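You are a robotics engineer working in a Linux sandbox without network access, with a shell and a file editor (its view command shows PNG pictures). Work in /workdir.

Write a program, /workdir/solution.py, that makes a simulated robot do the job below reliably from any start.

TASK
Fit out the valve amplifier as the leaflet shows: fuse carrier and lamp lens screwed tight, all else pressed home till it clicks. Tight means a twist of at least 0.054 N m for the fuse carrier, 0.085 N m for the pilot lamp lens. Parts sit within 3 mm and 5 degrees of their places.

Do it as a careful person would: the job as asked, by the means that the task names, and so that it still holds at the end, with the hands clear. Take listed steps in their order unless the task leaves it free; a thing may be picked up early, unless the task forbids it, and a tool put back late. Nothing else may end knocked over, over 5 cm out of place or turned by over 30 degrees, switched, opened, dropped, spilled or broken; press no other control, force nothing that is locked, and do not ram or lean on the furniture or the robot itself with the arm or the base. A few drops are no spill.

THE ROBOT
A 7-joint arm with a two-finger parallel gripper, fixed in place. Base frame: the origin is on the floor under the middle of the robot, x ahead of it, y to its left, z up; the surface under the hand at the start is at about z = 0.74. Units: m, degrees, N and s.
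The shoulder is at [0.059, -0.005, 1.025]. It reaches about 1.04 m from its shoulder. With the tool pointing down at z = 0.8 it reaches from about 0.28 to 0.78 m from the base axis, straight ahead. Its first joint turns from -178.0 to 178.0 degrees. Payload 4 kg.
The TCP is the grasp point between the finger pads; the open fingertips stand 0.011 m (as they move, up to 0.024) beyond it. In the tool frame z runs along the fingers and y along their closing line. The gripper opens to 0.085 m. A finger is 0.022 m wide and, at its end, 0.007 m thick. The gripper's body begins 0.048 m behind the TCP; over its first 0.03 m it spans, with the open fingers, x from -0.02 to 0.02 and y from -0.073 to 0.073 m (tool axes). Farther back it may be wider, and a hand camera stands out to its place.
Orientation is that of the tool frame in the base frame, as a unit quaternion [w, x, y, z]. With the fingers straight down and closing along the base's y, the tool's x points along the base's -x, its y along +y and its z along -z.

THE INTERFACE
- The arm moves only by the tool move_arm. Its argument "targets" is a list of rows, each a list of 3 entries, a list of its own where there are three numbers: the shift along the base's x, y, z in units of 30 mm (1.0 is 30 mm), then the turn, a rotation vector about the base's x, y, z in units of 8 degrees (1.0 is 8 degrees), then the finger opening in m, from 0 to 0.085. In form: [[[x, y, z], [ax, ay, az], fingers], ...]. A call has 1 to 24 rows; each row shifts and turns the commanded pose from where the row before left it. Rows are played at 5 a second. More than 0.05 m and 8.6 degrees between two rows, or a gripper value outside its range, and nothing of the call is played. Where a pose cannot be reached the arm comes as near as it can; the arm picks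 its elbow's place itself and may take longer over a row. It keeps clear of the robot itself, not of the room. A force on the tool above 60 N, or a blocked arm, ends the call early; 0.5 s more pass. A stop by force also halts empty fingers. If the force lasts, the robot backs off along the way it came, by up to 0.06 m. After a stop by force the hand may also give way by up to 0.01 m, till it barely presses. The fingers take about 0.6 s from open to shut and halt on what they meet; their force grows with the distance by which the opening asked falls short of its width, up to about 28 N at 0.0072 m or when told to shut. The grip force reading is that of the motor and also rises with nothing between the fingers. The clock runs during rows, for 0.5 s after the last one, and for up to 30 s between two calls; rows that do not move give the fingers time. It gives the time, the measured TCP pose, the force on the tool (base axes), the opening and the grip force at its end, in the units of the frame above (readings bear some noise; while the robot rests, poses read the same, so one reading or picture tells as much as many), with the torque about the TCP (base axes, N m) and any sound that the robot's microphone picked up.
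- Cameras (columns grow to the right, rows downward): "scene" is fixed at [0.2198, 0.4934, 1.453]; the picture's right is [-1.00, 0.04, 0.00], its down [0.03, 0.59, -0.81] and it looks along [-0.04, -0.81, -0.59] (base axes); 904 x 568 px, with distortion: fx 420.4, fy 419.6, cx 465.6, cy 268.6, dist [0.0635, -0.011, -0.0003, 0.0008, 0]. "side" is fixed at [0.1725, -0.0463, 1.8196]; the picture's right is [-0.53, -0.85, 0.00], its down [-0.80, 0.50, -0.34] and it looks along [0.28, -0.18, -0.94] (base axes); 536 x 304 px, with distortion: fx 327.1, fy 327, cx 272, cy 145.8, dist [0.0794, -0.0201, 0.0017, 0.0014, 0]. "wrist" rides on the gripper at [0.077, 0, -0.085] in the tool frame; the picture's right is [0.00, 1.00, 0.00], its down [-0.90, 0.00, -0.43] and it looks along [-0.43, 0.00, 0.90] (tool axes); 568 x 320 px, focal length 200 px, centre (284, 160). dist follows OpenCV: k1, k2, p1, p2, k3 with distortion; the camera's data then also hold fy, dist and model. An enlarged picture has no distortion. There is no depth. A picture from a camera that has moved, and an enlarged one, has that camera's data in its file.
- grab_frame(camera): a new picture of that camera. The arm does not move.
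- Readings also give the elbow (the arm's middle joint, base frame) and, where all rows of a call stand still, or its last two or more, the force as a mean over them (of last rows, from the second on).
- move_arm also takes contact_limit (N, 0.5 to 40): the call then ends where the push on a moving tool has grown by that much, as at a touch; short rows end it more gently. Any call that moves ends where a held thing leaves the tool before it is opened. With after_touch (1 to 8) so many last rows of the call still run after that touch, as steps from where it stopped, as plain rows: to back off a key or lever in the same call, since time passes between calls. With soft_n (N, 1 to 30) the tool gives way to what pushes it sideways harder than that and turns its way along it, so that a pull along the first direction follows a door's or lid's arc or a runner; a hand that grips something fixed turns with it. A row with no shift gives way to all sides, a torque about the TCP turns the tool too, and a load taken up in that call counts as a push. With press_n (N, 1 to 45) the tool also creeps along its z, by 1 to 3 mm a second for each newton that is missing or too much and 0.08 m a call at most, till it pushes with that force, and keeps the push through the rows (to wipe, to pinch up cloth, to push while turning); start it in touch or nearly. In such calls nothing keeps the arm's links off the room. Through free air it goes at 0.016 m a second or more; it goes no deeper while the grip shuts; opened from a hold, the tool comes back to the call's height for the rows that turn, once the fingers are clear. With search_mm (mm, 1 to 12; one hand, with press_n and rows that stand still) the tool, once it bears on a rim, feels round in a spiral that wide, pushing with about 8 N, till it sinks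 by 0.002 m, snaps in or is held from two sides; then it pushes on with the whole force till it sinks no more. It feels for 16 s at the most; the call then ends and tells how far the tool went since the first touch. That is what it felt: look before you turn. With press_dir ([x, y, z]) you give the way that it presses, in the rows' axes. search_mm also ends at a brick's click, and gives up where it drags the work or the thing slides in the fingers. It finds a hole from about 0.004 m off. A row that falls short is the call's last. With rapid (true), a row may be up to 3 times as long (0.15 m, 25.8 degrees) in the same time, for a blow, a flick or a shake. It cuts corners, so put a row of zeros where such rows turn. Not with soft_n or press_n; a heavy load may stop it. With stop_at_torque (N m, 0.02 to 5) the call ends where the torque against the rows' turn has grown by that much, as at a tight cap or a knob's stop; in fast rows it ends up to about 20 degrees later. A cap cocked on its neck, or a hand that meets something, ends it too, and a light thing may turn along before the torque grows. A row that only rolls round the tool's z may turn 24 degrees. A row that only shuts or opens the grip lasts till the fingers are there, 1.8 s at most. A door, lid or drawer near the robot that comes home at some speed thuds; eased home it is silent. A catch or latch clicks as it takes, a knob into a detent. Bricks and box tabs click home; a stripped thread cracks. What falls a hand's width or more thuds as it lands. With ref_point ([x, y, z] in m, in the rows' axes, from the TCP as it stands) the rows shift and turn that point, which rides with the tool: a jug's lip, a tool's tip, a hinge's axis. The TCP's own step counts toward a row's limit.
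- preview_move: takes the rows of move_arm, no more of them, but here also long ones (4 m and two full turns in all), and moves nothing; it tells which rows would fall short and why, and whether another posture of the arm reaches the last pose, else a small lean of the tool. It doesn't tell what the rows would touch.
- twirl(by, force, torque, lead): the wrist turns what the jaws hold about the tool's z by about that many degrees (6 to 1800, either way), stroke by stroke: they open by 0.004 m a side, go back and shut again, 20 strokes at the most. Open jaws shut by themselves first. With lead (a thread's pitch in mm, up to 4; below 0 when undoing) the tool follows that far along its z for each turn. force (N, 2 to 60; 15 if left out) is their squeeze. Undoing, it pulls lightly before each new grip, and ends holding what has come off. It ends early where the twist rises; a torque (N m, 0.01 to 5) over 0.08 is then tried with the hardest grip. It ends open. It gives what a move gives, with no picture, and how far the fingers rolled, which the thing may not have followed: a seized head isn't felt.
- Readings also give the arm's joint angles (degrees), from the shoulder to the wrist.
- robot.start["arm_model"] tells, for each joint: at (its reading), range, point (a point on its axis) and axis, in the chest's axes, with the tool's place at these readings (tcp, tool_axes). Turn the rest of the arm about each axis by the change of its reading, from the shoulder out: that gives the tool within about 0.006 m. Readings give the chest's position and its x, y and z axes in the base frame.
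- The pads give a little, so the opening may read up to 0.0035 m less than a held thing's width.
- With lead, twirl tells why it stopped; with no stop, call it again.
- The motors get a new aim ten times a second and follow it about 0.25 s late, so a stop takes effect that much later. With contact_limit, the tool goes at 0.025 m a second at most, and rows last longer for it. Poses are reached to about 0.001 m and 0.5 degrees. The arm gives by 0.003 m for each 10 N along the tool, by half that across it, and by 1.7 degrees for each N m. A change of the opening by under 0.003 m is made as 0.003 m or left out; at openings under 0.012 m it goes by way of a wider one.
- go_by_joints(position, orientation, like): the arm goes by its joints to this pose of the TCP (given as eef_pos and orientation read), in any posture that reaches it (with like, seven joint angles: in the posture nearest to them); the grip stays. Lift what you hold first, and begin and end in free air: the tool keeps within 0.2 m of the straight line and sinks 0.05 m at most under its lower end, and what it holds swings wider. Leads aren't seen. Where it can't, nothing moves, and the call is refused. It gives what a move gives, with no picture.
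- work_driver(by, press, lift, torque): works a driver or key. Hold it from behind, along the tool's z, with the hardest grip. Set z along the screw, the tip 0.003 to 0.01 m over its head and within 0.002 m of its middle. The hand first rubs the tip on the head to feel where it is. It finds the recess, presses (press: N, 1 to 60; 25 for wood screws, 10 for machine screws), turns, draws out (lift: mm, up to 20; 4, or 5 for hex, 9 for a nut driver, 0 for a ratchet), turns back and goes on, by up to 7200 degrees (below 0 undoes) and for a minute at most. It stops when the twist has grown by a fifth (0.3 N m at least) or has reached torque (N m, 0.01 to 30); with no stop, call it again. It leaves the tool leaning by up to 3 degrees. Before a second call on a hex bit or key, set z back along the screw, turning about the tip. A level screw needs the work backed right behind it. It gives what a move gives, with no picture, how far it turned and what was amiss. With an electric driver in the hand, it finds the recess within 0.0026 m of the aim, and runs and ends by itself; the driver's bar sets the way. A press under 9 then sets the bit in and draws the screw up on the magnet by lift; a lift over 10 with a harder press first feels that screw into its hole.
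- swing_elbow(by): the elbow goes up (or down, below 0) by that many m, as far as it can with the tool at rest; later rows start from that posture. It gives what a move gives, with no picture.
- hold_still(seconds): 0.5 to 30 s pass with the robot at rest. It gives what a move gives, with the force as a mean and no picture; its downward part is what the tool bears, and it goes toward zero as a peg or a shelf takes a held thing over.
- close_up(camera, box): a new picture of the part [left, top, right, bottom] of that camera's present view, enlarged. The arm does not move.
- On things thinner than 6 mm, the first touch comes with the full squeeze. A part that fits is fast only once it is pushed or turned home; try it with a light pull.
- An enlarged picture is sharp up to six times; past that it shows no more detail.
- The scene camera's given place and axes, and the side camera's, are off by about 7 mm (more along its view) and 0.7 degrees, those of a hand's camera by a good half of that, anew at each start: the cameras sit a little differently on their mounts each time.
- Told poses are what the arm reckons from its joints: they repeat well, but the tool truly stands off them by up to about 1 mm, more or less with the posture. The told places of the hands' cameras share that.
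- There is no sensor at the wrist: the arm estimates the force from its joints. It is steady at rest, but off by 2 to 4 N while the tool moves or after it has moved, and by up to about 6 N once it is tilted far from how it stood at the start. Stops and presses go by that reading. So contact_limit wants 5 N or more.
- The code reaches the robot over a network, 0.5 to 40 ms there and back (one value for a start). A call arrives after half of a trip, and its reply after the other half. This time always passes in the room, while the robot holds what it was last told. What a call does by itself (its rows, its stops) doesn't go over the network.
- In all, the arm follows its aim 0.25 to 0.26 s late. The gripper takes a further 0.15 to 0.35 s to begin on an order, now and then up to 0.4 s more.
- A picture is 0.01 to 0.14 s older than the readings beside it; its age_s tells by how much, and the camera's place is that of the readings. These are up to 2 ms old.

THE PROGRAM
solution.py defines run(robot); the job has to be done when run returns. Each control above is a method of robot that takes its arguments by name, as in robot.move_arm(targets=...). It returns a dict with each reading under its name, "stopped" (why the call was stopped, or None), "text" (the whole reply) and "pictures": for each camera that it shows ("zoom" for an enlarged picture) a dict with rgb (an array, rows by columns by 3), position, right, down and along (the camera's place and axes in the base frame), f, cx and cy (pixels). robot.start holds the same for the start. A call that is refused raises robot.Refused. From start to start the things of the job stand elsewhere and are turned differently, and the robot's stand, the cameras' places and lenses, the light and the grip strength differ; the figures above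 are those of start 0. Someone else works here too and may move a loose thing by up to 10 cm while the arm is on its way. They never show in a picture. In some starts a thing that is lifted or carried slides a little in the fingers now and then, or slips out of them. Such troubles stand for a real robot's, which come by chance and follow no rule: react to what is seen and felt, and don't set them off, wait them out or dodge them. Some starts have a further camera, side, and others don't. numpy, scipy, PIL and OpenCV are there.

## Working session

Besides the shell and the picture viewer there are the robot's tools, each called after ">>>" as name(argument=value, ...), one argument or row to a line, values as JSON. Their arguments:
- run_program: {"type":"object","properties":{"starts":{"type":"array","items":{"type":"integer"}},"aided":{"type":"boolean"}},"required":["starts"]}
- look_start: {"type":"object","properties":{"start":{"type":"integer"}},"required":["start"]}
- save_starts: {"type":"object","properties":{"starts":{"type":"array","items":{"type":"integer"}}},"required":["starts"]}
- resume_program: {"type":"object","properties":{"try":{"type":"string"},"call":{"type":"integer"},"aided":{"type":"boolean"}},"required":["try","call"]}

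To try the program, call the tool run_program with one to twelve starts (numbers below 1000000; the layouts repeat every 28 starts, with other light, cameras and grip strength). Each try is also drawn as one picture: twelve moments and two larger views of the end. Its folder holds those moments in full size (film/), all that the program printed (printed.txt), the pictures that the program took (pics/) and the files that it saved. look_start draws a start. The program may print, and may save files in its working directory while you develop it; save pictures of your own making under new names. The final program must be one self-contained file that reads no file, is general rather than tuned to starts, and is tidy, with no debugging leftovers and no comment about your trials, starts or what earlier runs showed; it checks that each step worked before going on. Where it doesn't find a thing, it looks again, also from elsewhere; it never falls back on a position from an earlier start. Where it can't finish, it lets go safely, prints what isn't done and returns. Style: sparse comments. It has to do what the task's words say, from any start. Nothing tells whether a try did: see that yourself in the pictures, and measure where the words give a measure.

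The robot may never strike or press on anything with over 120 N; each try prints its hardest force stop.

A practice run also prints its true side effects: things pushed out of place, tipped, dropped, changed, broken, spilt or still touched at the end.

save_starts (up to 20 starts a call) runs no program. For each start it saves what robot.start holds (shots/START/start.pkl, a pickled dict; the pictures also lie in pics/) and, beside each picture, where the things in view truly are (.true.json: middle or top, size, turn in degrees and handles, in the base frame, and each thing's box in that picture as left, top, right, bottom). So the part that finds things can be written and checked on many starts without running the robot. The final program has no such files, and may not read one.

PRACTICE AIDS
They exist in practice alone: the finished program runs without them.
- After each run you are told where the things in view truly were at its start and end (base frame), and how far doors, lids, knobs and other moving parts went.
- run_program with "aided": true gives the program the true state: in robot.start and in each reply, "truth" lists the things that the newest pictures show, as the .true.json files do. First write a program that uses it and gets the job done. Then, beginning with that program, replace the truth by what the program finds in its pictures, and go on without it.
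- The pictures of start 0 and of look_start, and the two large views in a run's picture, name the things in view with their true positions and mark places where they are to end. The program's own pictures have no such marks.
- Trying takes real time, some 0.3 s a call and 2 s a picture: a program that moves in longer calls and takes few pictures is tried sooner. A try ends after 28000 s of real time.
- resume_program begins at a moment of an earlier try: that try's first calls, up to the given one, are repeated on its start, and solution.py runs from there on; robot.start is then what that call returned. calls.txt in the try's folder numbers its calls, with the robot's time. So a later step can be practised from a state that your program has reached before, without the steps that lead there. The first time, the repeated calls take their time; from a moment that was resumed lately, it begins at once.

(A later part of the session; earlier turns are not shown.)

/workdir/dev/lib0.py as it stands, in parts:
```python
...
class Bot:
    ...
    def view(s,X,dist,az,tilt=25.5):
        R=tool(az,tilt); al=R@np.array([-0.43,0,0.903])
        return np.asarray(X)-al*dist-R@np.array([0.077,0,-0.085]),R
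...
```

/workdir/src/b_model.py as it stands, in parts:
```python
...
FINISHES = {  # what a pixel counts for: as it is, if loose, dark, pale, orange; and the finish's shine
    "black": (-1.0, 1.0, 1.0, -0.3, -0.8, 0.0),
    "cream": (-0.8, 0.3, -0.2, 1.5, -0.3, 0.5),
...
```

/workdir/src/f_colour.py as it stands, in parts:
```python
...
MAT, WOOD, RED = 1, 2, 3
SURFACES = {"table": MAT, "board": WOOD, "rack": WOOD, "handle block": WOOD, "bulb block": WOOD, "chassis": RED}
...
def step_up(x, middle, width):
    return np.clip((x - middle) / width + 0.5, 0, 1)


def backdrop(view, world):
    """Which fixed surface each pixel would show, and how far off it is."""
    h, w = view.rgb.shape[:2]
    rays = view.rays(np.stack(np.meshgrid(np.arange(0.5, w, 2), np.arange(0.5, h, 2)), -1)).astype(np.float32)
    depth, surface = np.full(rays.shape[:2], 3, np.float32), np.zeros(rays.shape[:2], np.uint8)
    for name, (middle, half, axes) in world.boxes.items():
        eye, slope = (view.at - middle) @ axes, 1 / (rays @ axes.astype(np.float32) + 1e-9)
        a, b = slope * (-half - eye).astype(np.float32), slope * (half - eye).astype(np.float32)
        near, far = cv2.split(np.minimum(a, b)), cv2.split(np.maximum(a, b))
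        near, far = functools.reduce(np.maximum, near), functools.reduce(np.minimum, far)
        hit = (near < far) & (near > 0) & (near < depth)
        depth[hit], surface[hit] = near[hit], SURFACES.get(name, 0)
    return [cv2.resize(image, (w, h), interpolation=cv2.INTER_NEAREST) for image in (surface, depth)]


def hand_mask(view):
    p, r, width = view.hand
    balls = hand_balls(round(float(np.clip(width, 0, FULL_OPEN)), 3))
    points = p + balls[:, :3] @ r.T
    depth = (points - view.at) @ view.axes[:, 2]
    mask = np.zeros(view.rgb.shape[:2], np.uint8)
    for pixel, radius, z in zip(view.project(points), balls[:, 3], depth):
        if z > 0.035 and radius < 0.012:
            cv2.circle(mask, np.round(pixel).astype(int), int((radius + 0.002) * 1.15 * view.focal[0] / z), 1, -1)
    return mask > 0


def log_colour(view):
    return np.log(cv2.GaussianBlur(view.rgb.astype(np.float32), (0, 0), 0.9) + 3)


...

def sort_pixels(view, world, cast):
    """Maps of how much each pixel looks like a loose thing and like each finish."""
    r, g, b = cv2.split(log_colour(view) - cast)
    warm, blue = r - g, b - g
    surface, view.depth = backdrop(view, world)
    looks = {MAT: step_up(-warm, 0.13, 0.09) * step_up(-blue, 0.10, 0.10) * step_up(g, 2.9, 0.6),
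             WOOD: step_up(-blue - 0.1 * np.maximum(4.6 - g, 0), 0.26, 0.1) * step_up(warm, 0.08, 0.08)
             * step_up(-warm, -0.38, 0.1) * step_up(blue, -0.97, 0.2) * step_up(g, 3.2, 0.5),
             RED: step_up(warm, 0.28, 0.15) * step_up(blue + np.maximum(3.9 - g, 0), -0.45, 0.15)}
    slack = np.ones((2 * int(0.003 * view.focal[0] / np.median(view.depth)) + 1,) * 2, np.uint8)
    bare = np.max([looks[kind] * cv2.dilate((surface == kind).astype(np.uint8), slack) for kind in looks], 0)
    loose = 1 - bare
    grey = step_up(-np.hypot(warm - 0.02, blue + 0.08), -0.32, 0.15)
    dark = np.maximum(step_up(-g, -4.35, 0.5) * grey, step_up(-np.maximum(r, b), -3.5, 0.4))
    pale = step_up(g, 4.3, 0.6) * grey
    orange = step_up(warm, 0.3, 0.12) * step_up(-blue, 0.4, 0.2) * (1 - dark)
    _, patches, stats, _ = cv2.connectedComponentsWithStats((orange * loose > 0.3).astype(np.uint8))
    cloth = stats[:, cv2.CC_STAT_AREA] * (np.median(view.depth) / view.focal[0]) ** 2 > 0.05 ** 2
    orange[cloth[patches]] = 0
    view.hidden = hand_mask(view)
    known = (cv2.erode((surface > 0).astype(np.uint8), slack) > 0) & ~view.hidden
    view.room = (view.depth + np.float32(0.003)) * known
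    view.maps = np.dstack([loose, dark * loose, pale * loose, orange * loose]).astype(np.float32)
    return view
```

```bash
cd /workdir; cat dev/load.py dev/exp.py dev/t6.py dev/t7.py dev/t3.py dev/t4.py dev/t8.py dev/mont.py; cat solution.py
```

```text
import glob,pickle,time,sys
for _f in sorted(glob.glob('/workdir/src/*.py')): exec(compile(open(_f).read(),_f,'exec'))
np.set_printoptions(precision=4,suppress=True,linewidth=170)
sys.path.insert(0,'/workdir/dev')
from mont import mont
class Fake:
    def __init__(s,start): s.start=start
def start_of(n): return pickle.load(open(f'/workdir/shots/{n}/start.pkl','rb'))
def truth_of(n):
    import json
    seen={}
    for f in glob.glob(f'/workdir/shots/{n}/pics/*.true.json'):
        for t in json.load(open(f))['things']: seen[(t['name'],tuple(t['centre']))]=t
    return list(seen.values())
exec(open('/workdir/dev/load.py').read())
SHOTS=[]
def brief(arm,tag=''):
    r=arm.reading
    skip=('time','eef_pos','orientation','force','ft_torque','width','grasp_force','joint angles','elbow','joints allow','chest','mean force')
    extra=[l for l in r['text'].split('\n') if not l.startswith(skip)]
    print(tag,r['time'],(arm.p*1000).round(1),'F',arm.force.round(1),'T',r['ft_torque'],'w',r['width'],r['grasp_force'],'J',np.round(r['joint angles']).astype(int),extra or '')
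def keep(v,tag=''):
    v.tag=tag; SHOTS.append(dict(v.picture,tag=tag,at=v.at,axes=v.axes,hand=getattr(v,'hand',None))); return v
def save(): pickle.dump(SHOTS,open('shots.pkl','wb'))
def fixed_zoom(arm,point,zoom=6,cam='scene'):
    pic=arm.robot.start['pictures'][cam] if 'pictures' in arm.robot.start and cam in arm.robot.start['pictures'] else START['pictures'][cam]
    v=View(pic,arm); size=np.array(v.rgb.shape[1::-1]); half=size/2/zoom
    m=np.clip(v.project(point),half,size-half)
    v=View(arm.robot.close_up(camera=cam,box=np.r_[m-half,m+half].tolist())['pictures']['zoom'],arm); v.hand=arm.p,arm.r,arm.width
    return v
def things(arm,truth,name):
    return [dict(t,c=(np.array(t['centre'])-arm.origin)@arm.axes) for t in truth if name in t['name']]
def loadviews(path):
    out=[]
    for s in pickle.load(open(path,'rb')):
        v=View.__new__(View); v.picture=s; v.rgb=s['rgb']; v.focal=np.array([s['f'],s.get('fy',s['f'])]); v.centre=np.array([s['cx'],s['cy']])-0.5
        v.dist=s.get('dist'); v.at=s['at']; v.axes=s['axes']; v.tag=s['tag']; v.hand=s.get('hand'); v.on_hand=True; out.append(v)
    return out
class DevRobot:
    """Fills in what a resumed start lacks."""
    def __init__(s,robot,n):
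        s.robot=robot; st=start_of(n); s.start=dict(st); s.start.update({k:v for k,v in robot.start.items() if k!='pictures'}); s.first=st
    def __getattr__(s,k): return getattr(s.robot,k)
def setup(robot,n=0,cal=None):
    st=start_of(n); arm=Arm(Fake(st)); w=World(); M=Mover(arm,w); eyes=Eyes(M); arm.robot=DevRobot(robot,n); arm.robot.start['chest position']=st['chest position']; arm.reading=robot.start
    o,yaw,eyes.mount=pickle.load(open(cal or f'/workdir/dev/cal{n}.pkl','rb')); arm.set_bench(o,yaw); arm.opening=min(arm.width,0.085)
    return arm,eyes,w,M
class X:
    def __init__(s,robot,n=0):
        s.arm,s.eyes,s.W,s.M=setup(robot,n)
    def T(s,p,r,tag=''):
        p=np.array(p); s.M.travel(p,r); brief(s.arm,tag)
    def show(s,tag,zoom=4,spin=0,off=0.025):
        arm=s.arm; v=View(arm.robot.first['pictures']['scene'],arm)
        p=v.at+v.axes[:,2]*0.40; z=v.axes[:,1]; x=turn(z,spin)@v.axes[:,2]; r=np.array([x,np.cross(z,x),z]).T
        s.T(p,r,'show'); arm.call('hold_still',seconds=0.5); keep(fixed_zoom(arm,p+off*z,zoom),tag)
    def tr(s,name,near=None):
        T={}
        for cam in ('wrist','scene'):
            for t in things(s.arm,s.arm.robot.grab_frame(camera=cam).get('truth',[]),name): T[tuple(t['centre'])]=t
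        for t in T.values():
            if near is None or np.linalg.norm(t['c'][:2]-near[:2])<0.05: print('   TRUTH',t['name'],(t['c']*1000).round(1),'tilt',t['tilt'],'yaw',t['yaw'],t['foot_top_z'],{k:v for k,v in t.items() if k not in('name','c','tilt','yaw','foot_top_z','centre','size','box')})
    def pick(s,xy,tipz,w,az,tag,open_=0.022,lift=0.04):
        arm=s.arm; r=hand_axes(az,0); arm.opening=min(w+open_,0.085); z=tipz+tip_reach(w)
        s.T([*xy,z+0.06],r,'above '+tag); arm.call('hold_still',seconds=0.5)
        keep(s.eyes.wrist(np.array([*xy,tipz]),0.07),tag)
        arm.line(np.array([*xy,z]),step=0.02); brief(arm,'down')
        arm.fingers(0.0); brief(arm,'shut')
        arm.shift(lift*UP,step=0.015); brief(arm,'up'); keep(s.eyes.wrist(arm.p-0.02*UP,0.08),'held')
    def press(s,n,rows=10,**k):
        s.arm.play([s.arm.row()]*rows,press_n=n,press_dir=[0,0,-1],**k); brief(s.arm,f'press{n}{k}')
ALL=[BULB,FUSE,LENS]+[CREAM_KNOB]*2+[BLACK_KNOB]*3+[SMALL]*3+[SHIELD]*3+[RECTIFIER]+[POWER]*2
TN={BULB:'bulb',FUSE:'fuse',LENS:'lens',CREAM_KNOB:'knob',BLACK_KNOB:'knob',SMALL:'small',SHIELD:'shield',RECTIFIER:'rect',POWER:'power'}
def desc(p): return f"{p.kind.name[:11]:11s} {(p.middle*1000).round(1)} az {bearing(p.axis):4.0f} tilt {angle_between(p.axis,UP):5.1f} sc {p.score:.2f}"
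def overlay(v,parts,col=(255,255,0)):
    im=(255*(v.rgb/255.)**0.75).astype(np.uint8)
    for p in parts:
        if not v.inside(v.project(p.middle),-80): continue
        for q in v.project(visible_edges(p,v,0.0016)[0]):
            if v.inside(q): im[int(round(q[1])),int(round(q[0]))]=col
    return im
exec(open('/workdir/dev/exp.py').read())
W=World(); ims=[];lab=[]
for n,i in eval(sys.argv[1]):
    V=loadviews(f'data/{n}/shots.pkl'); cast=colour_cast(V[:20:4],W); t=time.time(); v=sort_pixels(V[i],W,cast); m=v.maps
    im=np.dstack([m[...,3]+m[...,2],m[...,2]+0*m[...,0],m[...,1]+m[...,2]])+0.35*np.maximum(m[...,:1]-m[...,1:].sum(-1,keepdims=True),0)*[0,1,0]
    im=im.clip(0,1); im[~v.known]=im[~v.known]*0.4+0.2
    ims+=[v.rgb,(im*255).astype(np.uint8)]; lab+=[(n,i),'']
print(time.time()-t); mont(ims,4,labels=lab,size=(480,270))
exec(open('/workdir/dev/exp.py').read())
for n in eval(sys.argv[1]):
    W=World(); V=loadviews(f'data/{n}/shots.pkl')[:20]; cast=colour_cast(V[::4],W); t0=time.time()
    for v in V: sort_pixels(v,W,cast)
    found,opts,heap=find_parts(V,W,ALL); T=pickle.load(open(f'data/{n}/truth.pkl','rb'))
    print(n,'time',round(time.time()-t0,1),'found',len(found),'heap',len(heap))
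    pickle.dump([(p.kind.name,p.foot,p.axis,p.score) for p in found],open(f'data/{n}/found.pkl','wb'))
    S={}
    for p in sorted(found,key=lambda p:ALL.index(p.kind)):
        t=min([t for t in T if TN[p.kind] in t['name']] or T,key=lambda t:np.linalg.norm(t['c']-p.middle)); e=np.linalg.norm(t['c']-p.middle)*1000; dt=angle_between(p.axis,UP)-t['tilt']
        S.setdefault(p.kind,[]).append(round(p.score,2))
        if e>3 or abs(dt)>12: print('   ',desc(p),'err',round(e,1),'true tilt',t['tilt'])
    for k in S:
        fake=[o.score for o in opts if o.kind is k and all(overlap(o,f)<0.005 for f in found)]
        S[k].append(('x',round(float(max(fake,default=0)),2)))
    print('    ',' '.join(f"{k.name[:7]}:{','.join(str(x) for x in s[:-1])}/{s[-1][1]}" for k,s in S.items()))
exec(open('/workdir/dev/exp.py').read())
def bench_of(n):
    t=[t for t in truth_of(n) if t['name']=='pilot bulb'][0]; o=np.array(t['centre'])-turn(UP,t['yaw'])@[0.385,-0.015,0]; o[2]=0
    return o,t['yaw']
for n in range(14):
    arm=Arm(Fake(start_of(n))); arm.set_bench(*bench_of(n)); print(n,'shoulder',(arm.kin.shoulder*1000).round())
    T=things(arm,truth_of(n),'')
    for k in ('fuse','lens','knob','small','shield','power','rect'):
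        print('   ',k,'; '.join(f"{(t['c']*1000).round().astype(int).tolist()}"+(f" t{t['tilt']}" if t['tilt']>1 else '') for t in T if k in t['name']))
exec(open('/workdir/dev/exp.py').read())
ims=[];lab=[]
for n in (0,1,2,4,6,8,9,10,12,13):
    V=loadviews(f'data/{n}/shots.pkl'); print(n,[(i,V[i].tag[:9]) for i in range(20,len(V),3)])
def m(L,cols=3):
    ims=[];lab=[]
    for n,i in L:
        ims.append(loadviews(f'data/{n}/shots.pkl')[i].rgb); lab.append((n,i))
    mont(ims,cols,labels=lab)
if len(sys.argv)>1: m(eval(sys.argv[1]))
exec(open('/workdir/dev/exp.py').read())
ims=[];lab=[]
for n in (0,1,2,4,6,8,9,10,12,13):
    V=loadviews(f'data/{n}/shots.pkl'); a=V[18].flatten(V[18].rgb,np.array([-0.25,0.2,0.742]),(0.15,0.1),0.001)[0][::-1]; b=V[2].flatten(V[2].rgb,np.array([0.25,0.2,0.742]),(0.15,0.1),0.001)[0][::-1]
    f=np.hstack([a,b]).copy()
    for x in list(range(0,301,50))+list(range(301,602,50)): cv2.line(f,(x,0),(x,200),(255,255,0),1)
    for y in range(0,201,50): cv2.line(f,(0,y),(601,y),(255,255,0),1)
    ims.append(f); lab.append(n)
mont(ims,2,size=(602,201),labels=lab)
import sys,pickle,cv2,numpy as np
def mont(ims,cols=3,name='/workdir/tmp/m.png',size=(568,320),labels=None):
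    ims=[cv2.resize(np.ascontiguousarray(i),size,interpolation=cv2.INTER_AREA) if i.shape[1::-1]!=size else i.copy() for i in ims]
    if labels is not None:
        for i,l in zip(ims,labels): cv2.putText(i,str(l),(4,16),0,0.5,(255,255,0),1)
    while len(ims)%cols: ims.append(np.zeros_like(ims[0]))
    cv2.imwrite(name,np.vstack([np.hstack(ims[i:i+cols]) for i in range(0,len(ims),cols)])[:,:,::-1])
if __name__=='__main__':
    S=pickle.load(open(sys.argv[1],'rb')); idx=eval(sys.argv[2]) if len(sys.argv)>2 else range(len(S))
    mont([S[i]['rgb'] for i in idx],cols=int(sys.argv[3]) if len(sys.argv)>3 else 3,labels=[f"{i} {S[i].get('tag','')}" for i in idx])
exec(open('/workdir/dev/exp.py').read())
def run(robot):
    try: go(robot)
    finally: save()
def go(robot):
    arm=Arm(robot); W=World(); M=Mover(arm,W); eyes=Eyes(M)
    W.boxes['unknown']=np.array([-0.4,0,0.8]),np.array([0.25,0.4,0.055]),np.eye(3)
    W.boxes['unknown2']=np.array([0.0,0,0.78]),np.array([0.7,0.4,0.045]),np.eye(3)
    locate_bench(arm,eyes)
    print(arm.origin,arm.yaw,eyes.mount[:3]*1000,np.degrees(eyes.mount[3:]))
    pickle.dump((arm.origin,arm.yaw,eyes.mount),open('cal.pkl','wb'))
    TR={}
    def note():
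        for t in things(arm,robot.grab_frame(camera='wrist')['truth'],''): TR[(t['name'],tuple(t['centre']))]=t
    for x,y,dirs in SURVEY:
        for k,d in enumerate(dirs):
            p=np.array([x,y,0.76]); t=time.time(); v=keep(eyes.go_and_see(p,slant(*d),0.33,0.33),'survey')
            if k==1: note()
    pickle.dump(list(TR.values()),open('truth.pkl','wb'))
    done=set()
    for t in TR.values():
        key=(t['name'],t['tilt']>5)
        if key in done and not('power' in t['name'] and t['tilt']>5): continue
        done.add(key)
        if t['tilt']<5 and np.random.rand()<0.6: continue
        out=bearing(arm.kin.shoulder-t['c'])
        for d in ((out,8),(out-60,40),(out+60,40)):
            keep(eyes.go_and_see(t['c'],slant(*d),0.2,max(t['size'])*1.3+0.025),t['name'])
```

View /workdir/start0/pics/000_scene.png

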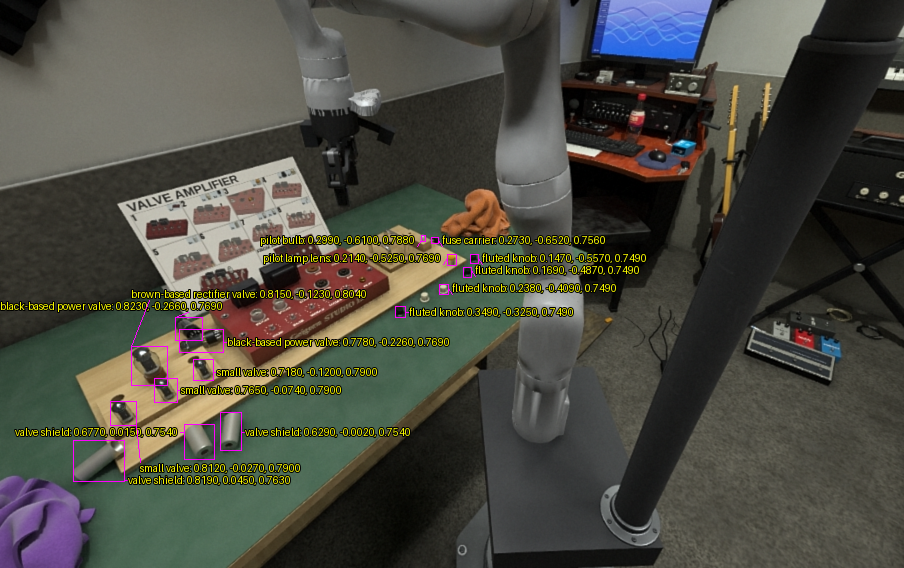

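```bash
cd /workdir; sed -i 's/im\[~v.known\]=im\[~v.known\]\*0.4+0.2/im[v.room<=0]=im[v.room<=0]*0.4+0.2/' dev/t6.py; python3 dev/t6.py "[(0,3),(0,4),(2,4),(2,6),(6,4),(8,5),(10,3),(12,4)]"
```

```text
0.04078388214111328
```

View /workdir/tmp/m.png

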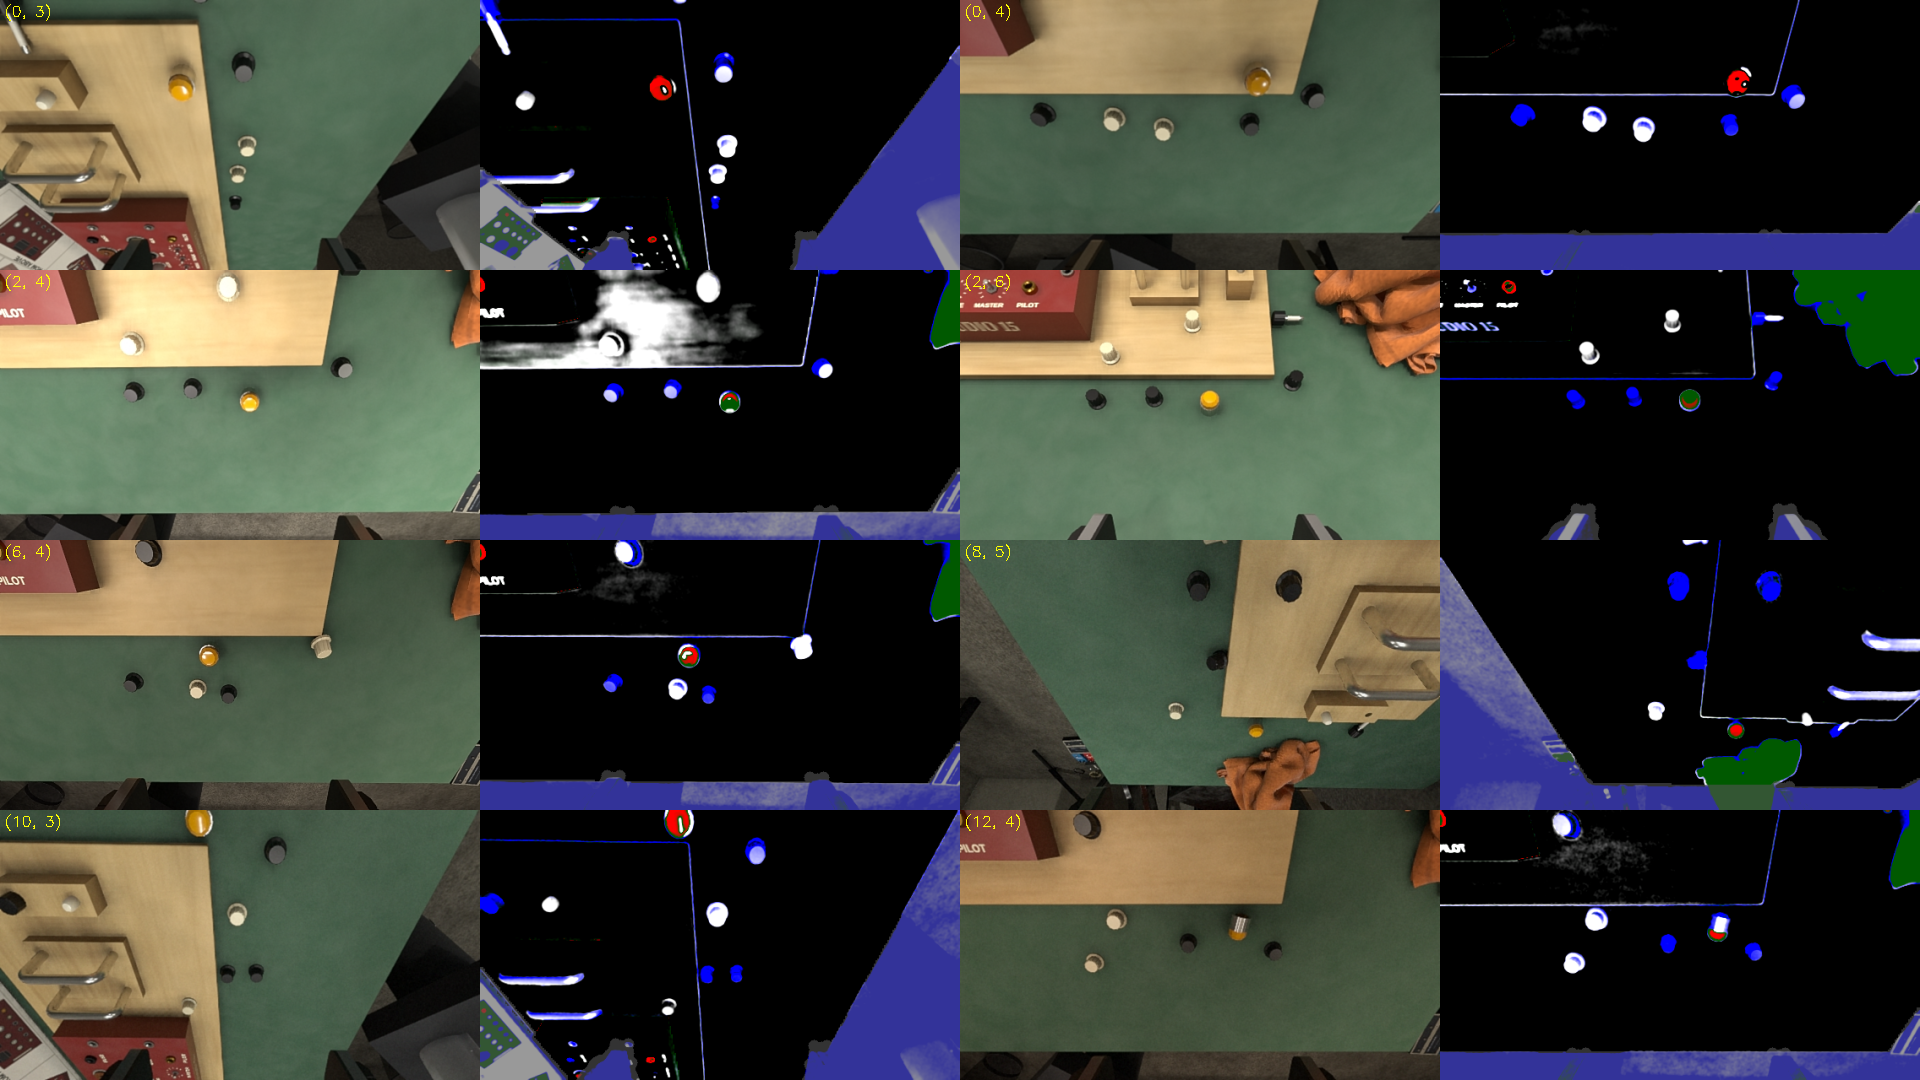

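```bash
cd /workdir; python3 - <<'E'
import re
s=open('src/f_colour.py').read()
old=s[s.index('def sort_pixels'):]
new='''def local_mean(image, weight, radius):
    small = [cv2.resize(x, None, fx=0.125, fy=0.125, interpolation=cv2.INTER_AREA) for x in (image * weight, weight)]
    total, count = (cv2.GaussianBlur(x, (0, 0), radius / 8) for x in small)
    return cv2.resize(total / (count + 1e-3), image.shape[::-1])


def sort_pixels(view, world, cast):
    """Maps of how much each pixel looks like a loose thing and like each finish."""
    r, g, b = cv2.split(log_colour(view) - cast)
    warm, blue = r - g, b - g
    surface, view.depth, level = backdrop(view, world)
    scale = view.focal[0] / np.median(view.depth[surface > 0] if surface.any() else view.depth)
    slack = np.ones((2 * int(0.003 * scale) + 1,) * 2, np.uint8)
    looks = {MAT: step_up(-warm, 0.13, 0.09) * step_up(-blue, 0.10, 0.10) * step_up(g, 2.9, 0.6),
             WOOD: step_up(-blue - 0.1 * np.maximum(4.6 - g, 0), 0.26, 0.1) * step_up(warm, 0.08, 0.08)
             * step_up(-warm, -0.38, 0.1) * step_up(blue, -0.97, 0.2) * step_up(g, 3.2, 0.5),
             RED: step_up(warm, 0.28, 0.15) * step_up(blue + np.maximum(3.9 - g, 0), -0.45, 0.15)}
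    too_dark = np.zeros_like(g)
    for kind in (MAT, WOOD):
        top = cv2.erode(((surface == kind) & level).astype(np.uint8), slack).astype(np.float32)
        too_dark += top * step_up(local_mean(g, top * looks[kind], 0.015 * scale) - g, 0.62, 0.3)
    sheen = top * step_up(g, 4.8, 0.2)
    for channel, tolerance in ((blue, 0.07), (g, 0.10)):
        sheen = sheen * step_up(-np.abs(channel - local_mean(channel, top, 0.015 * scale)), -tolerance, 0.04)
    bare = np.max([looks[kind] * cv2.dilate((surface == kind).astype(np.uint8), slack) for kind in looks], 0)
    loose = 1 - np.maximum(bare * (1 - too_dark), cv2.erode(sheen, np.ones((3, 3))))
    grey = step_up(-np.hypot(warm - 0.02, blue + 0.08), -0.32, 0.15)
    dark = np.max([step_up(-g, -4.5, 0.5) * grey, step_up(-np.maximum(r, b), -3.5, 0.4), too_dark * bare], 0)
    pale = step_up(g, 4.45, 0.6) * grey
    orange = np.maximum(step_up(warm, 0.3, 0.12) * step_up(-blue, 0.4, 0.2), step_up(-blue, 0.9, 0.3)) * (1 - dark)
    _, patches, stats, _ = cv2.connectedComponentsWithStats((orange * loose > 0.3).astype(np.uint8))
    orange[(stats[:, cv2.CC_STAT_AREA] > (0.05 * scale) ** 2)[patches]] = 0
    view.hidden = hand_mask(view)
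    known = (cv2.erode((surface > 0).astype(np.uint8), slack) > 0) & ~view.hidden
    view.room = (view.depth + np.float32(0.003)) * known
    view.maps = np.dstack([loose, dark * loose, pale * loose, orange * loose]).astype(np.float32)
    return view
'''
s=s.replace(old,new)
old=s[s.index('def backdrop'):s.index('def hand_mask')]
new='''def backdrop(view, world):
    """Which fixed surface each pixel would show, how far off it is, and whether it is level."""
    h, w = view.rgb.shape[:2]
    rays = view.rays(np.stack(np.meshgrid(np.arange(0.5, w, 2), np.arange(0.5, h, 2)), -1)).astype(np.float32)
    depth = np.full(rays.shape[:2], 3, np.float32)
    surface, level = np.zeros((2, *depth.shape), np.uint8)
    for name, (middle, half, axes) in world.boxes.items():
        eye, slope = (view.at - middle) @ axes, 1 / (rays @ axes.astype(np.float32) + 1e-9)
        a, b = slope * (-half - eye).astype(np.float32), slope * (half - eye).astype(np.float32)
        entries, exits = cv2.split(np.minimum(a, b)), cv2.split(np.maximum(a, b))
        near, far = functools.reduce(np.maximum, entries), functools.reduce(np.minimum, exits)
        hit = (near < far) & (near > 0) & (near < depth)
        depth[hit], surface[hit], level[hit] = near[hit], SURFACES.get(name, 0), (near == entries[2])[hit]
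    return [cv2.resize(image, (w, h), interpolation=cv2.INTER_NEAREST) for image in (surface, depth, level)]


'''
s=s.replace(old,new)
open('src/f_colour.py','w').write(s)
s=open('src/b_model.py').read()
s=s.replace('"black": (-1.0, 1.0, 1.0, -0.3, -0.8, 0.0)','"black": (-1.0, 1.0, 1.0, 0.0, -0.8, 0.0)')
open('src/b_model.py','w').write(s)
E
python3 dev/t6.py "[(0,3),(0,4),(2,4),(2,6),(6,14),(8,15),(10,14),(12,11)]"
```

```text
0.042124032974243164
```

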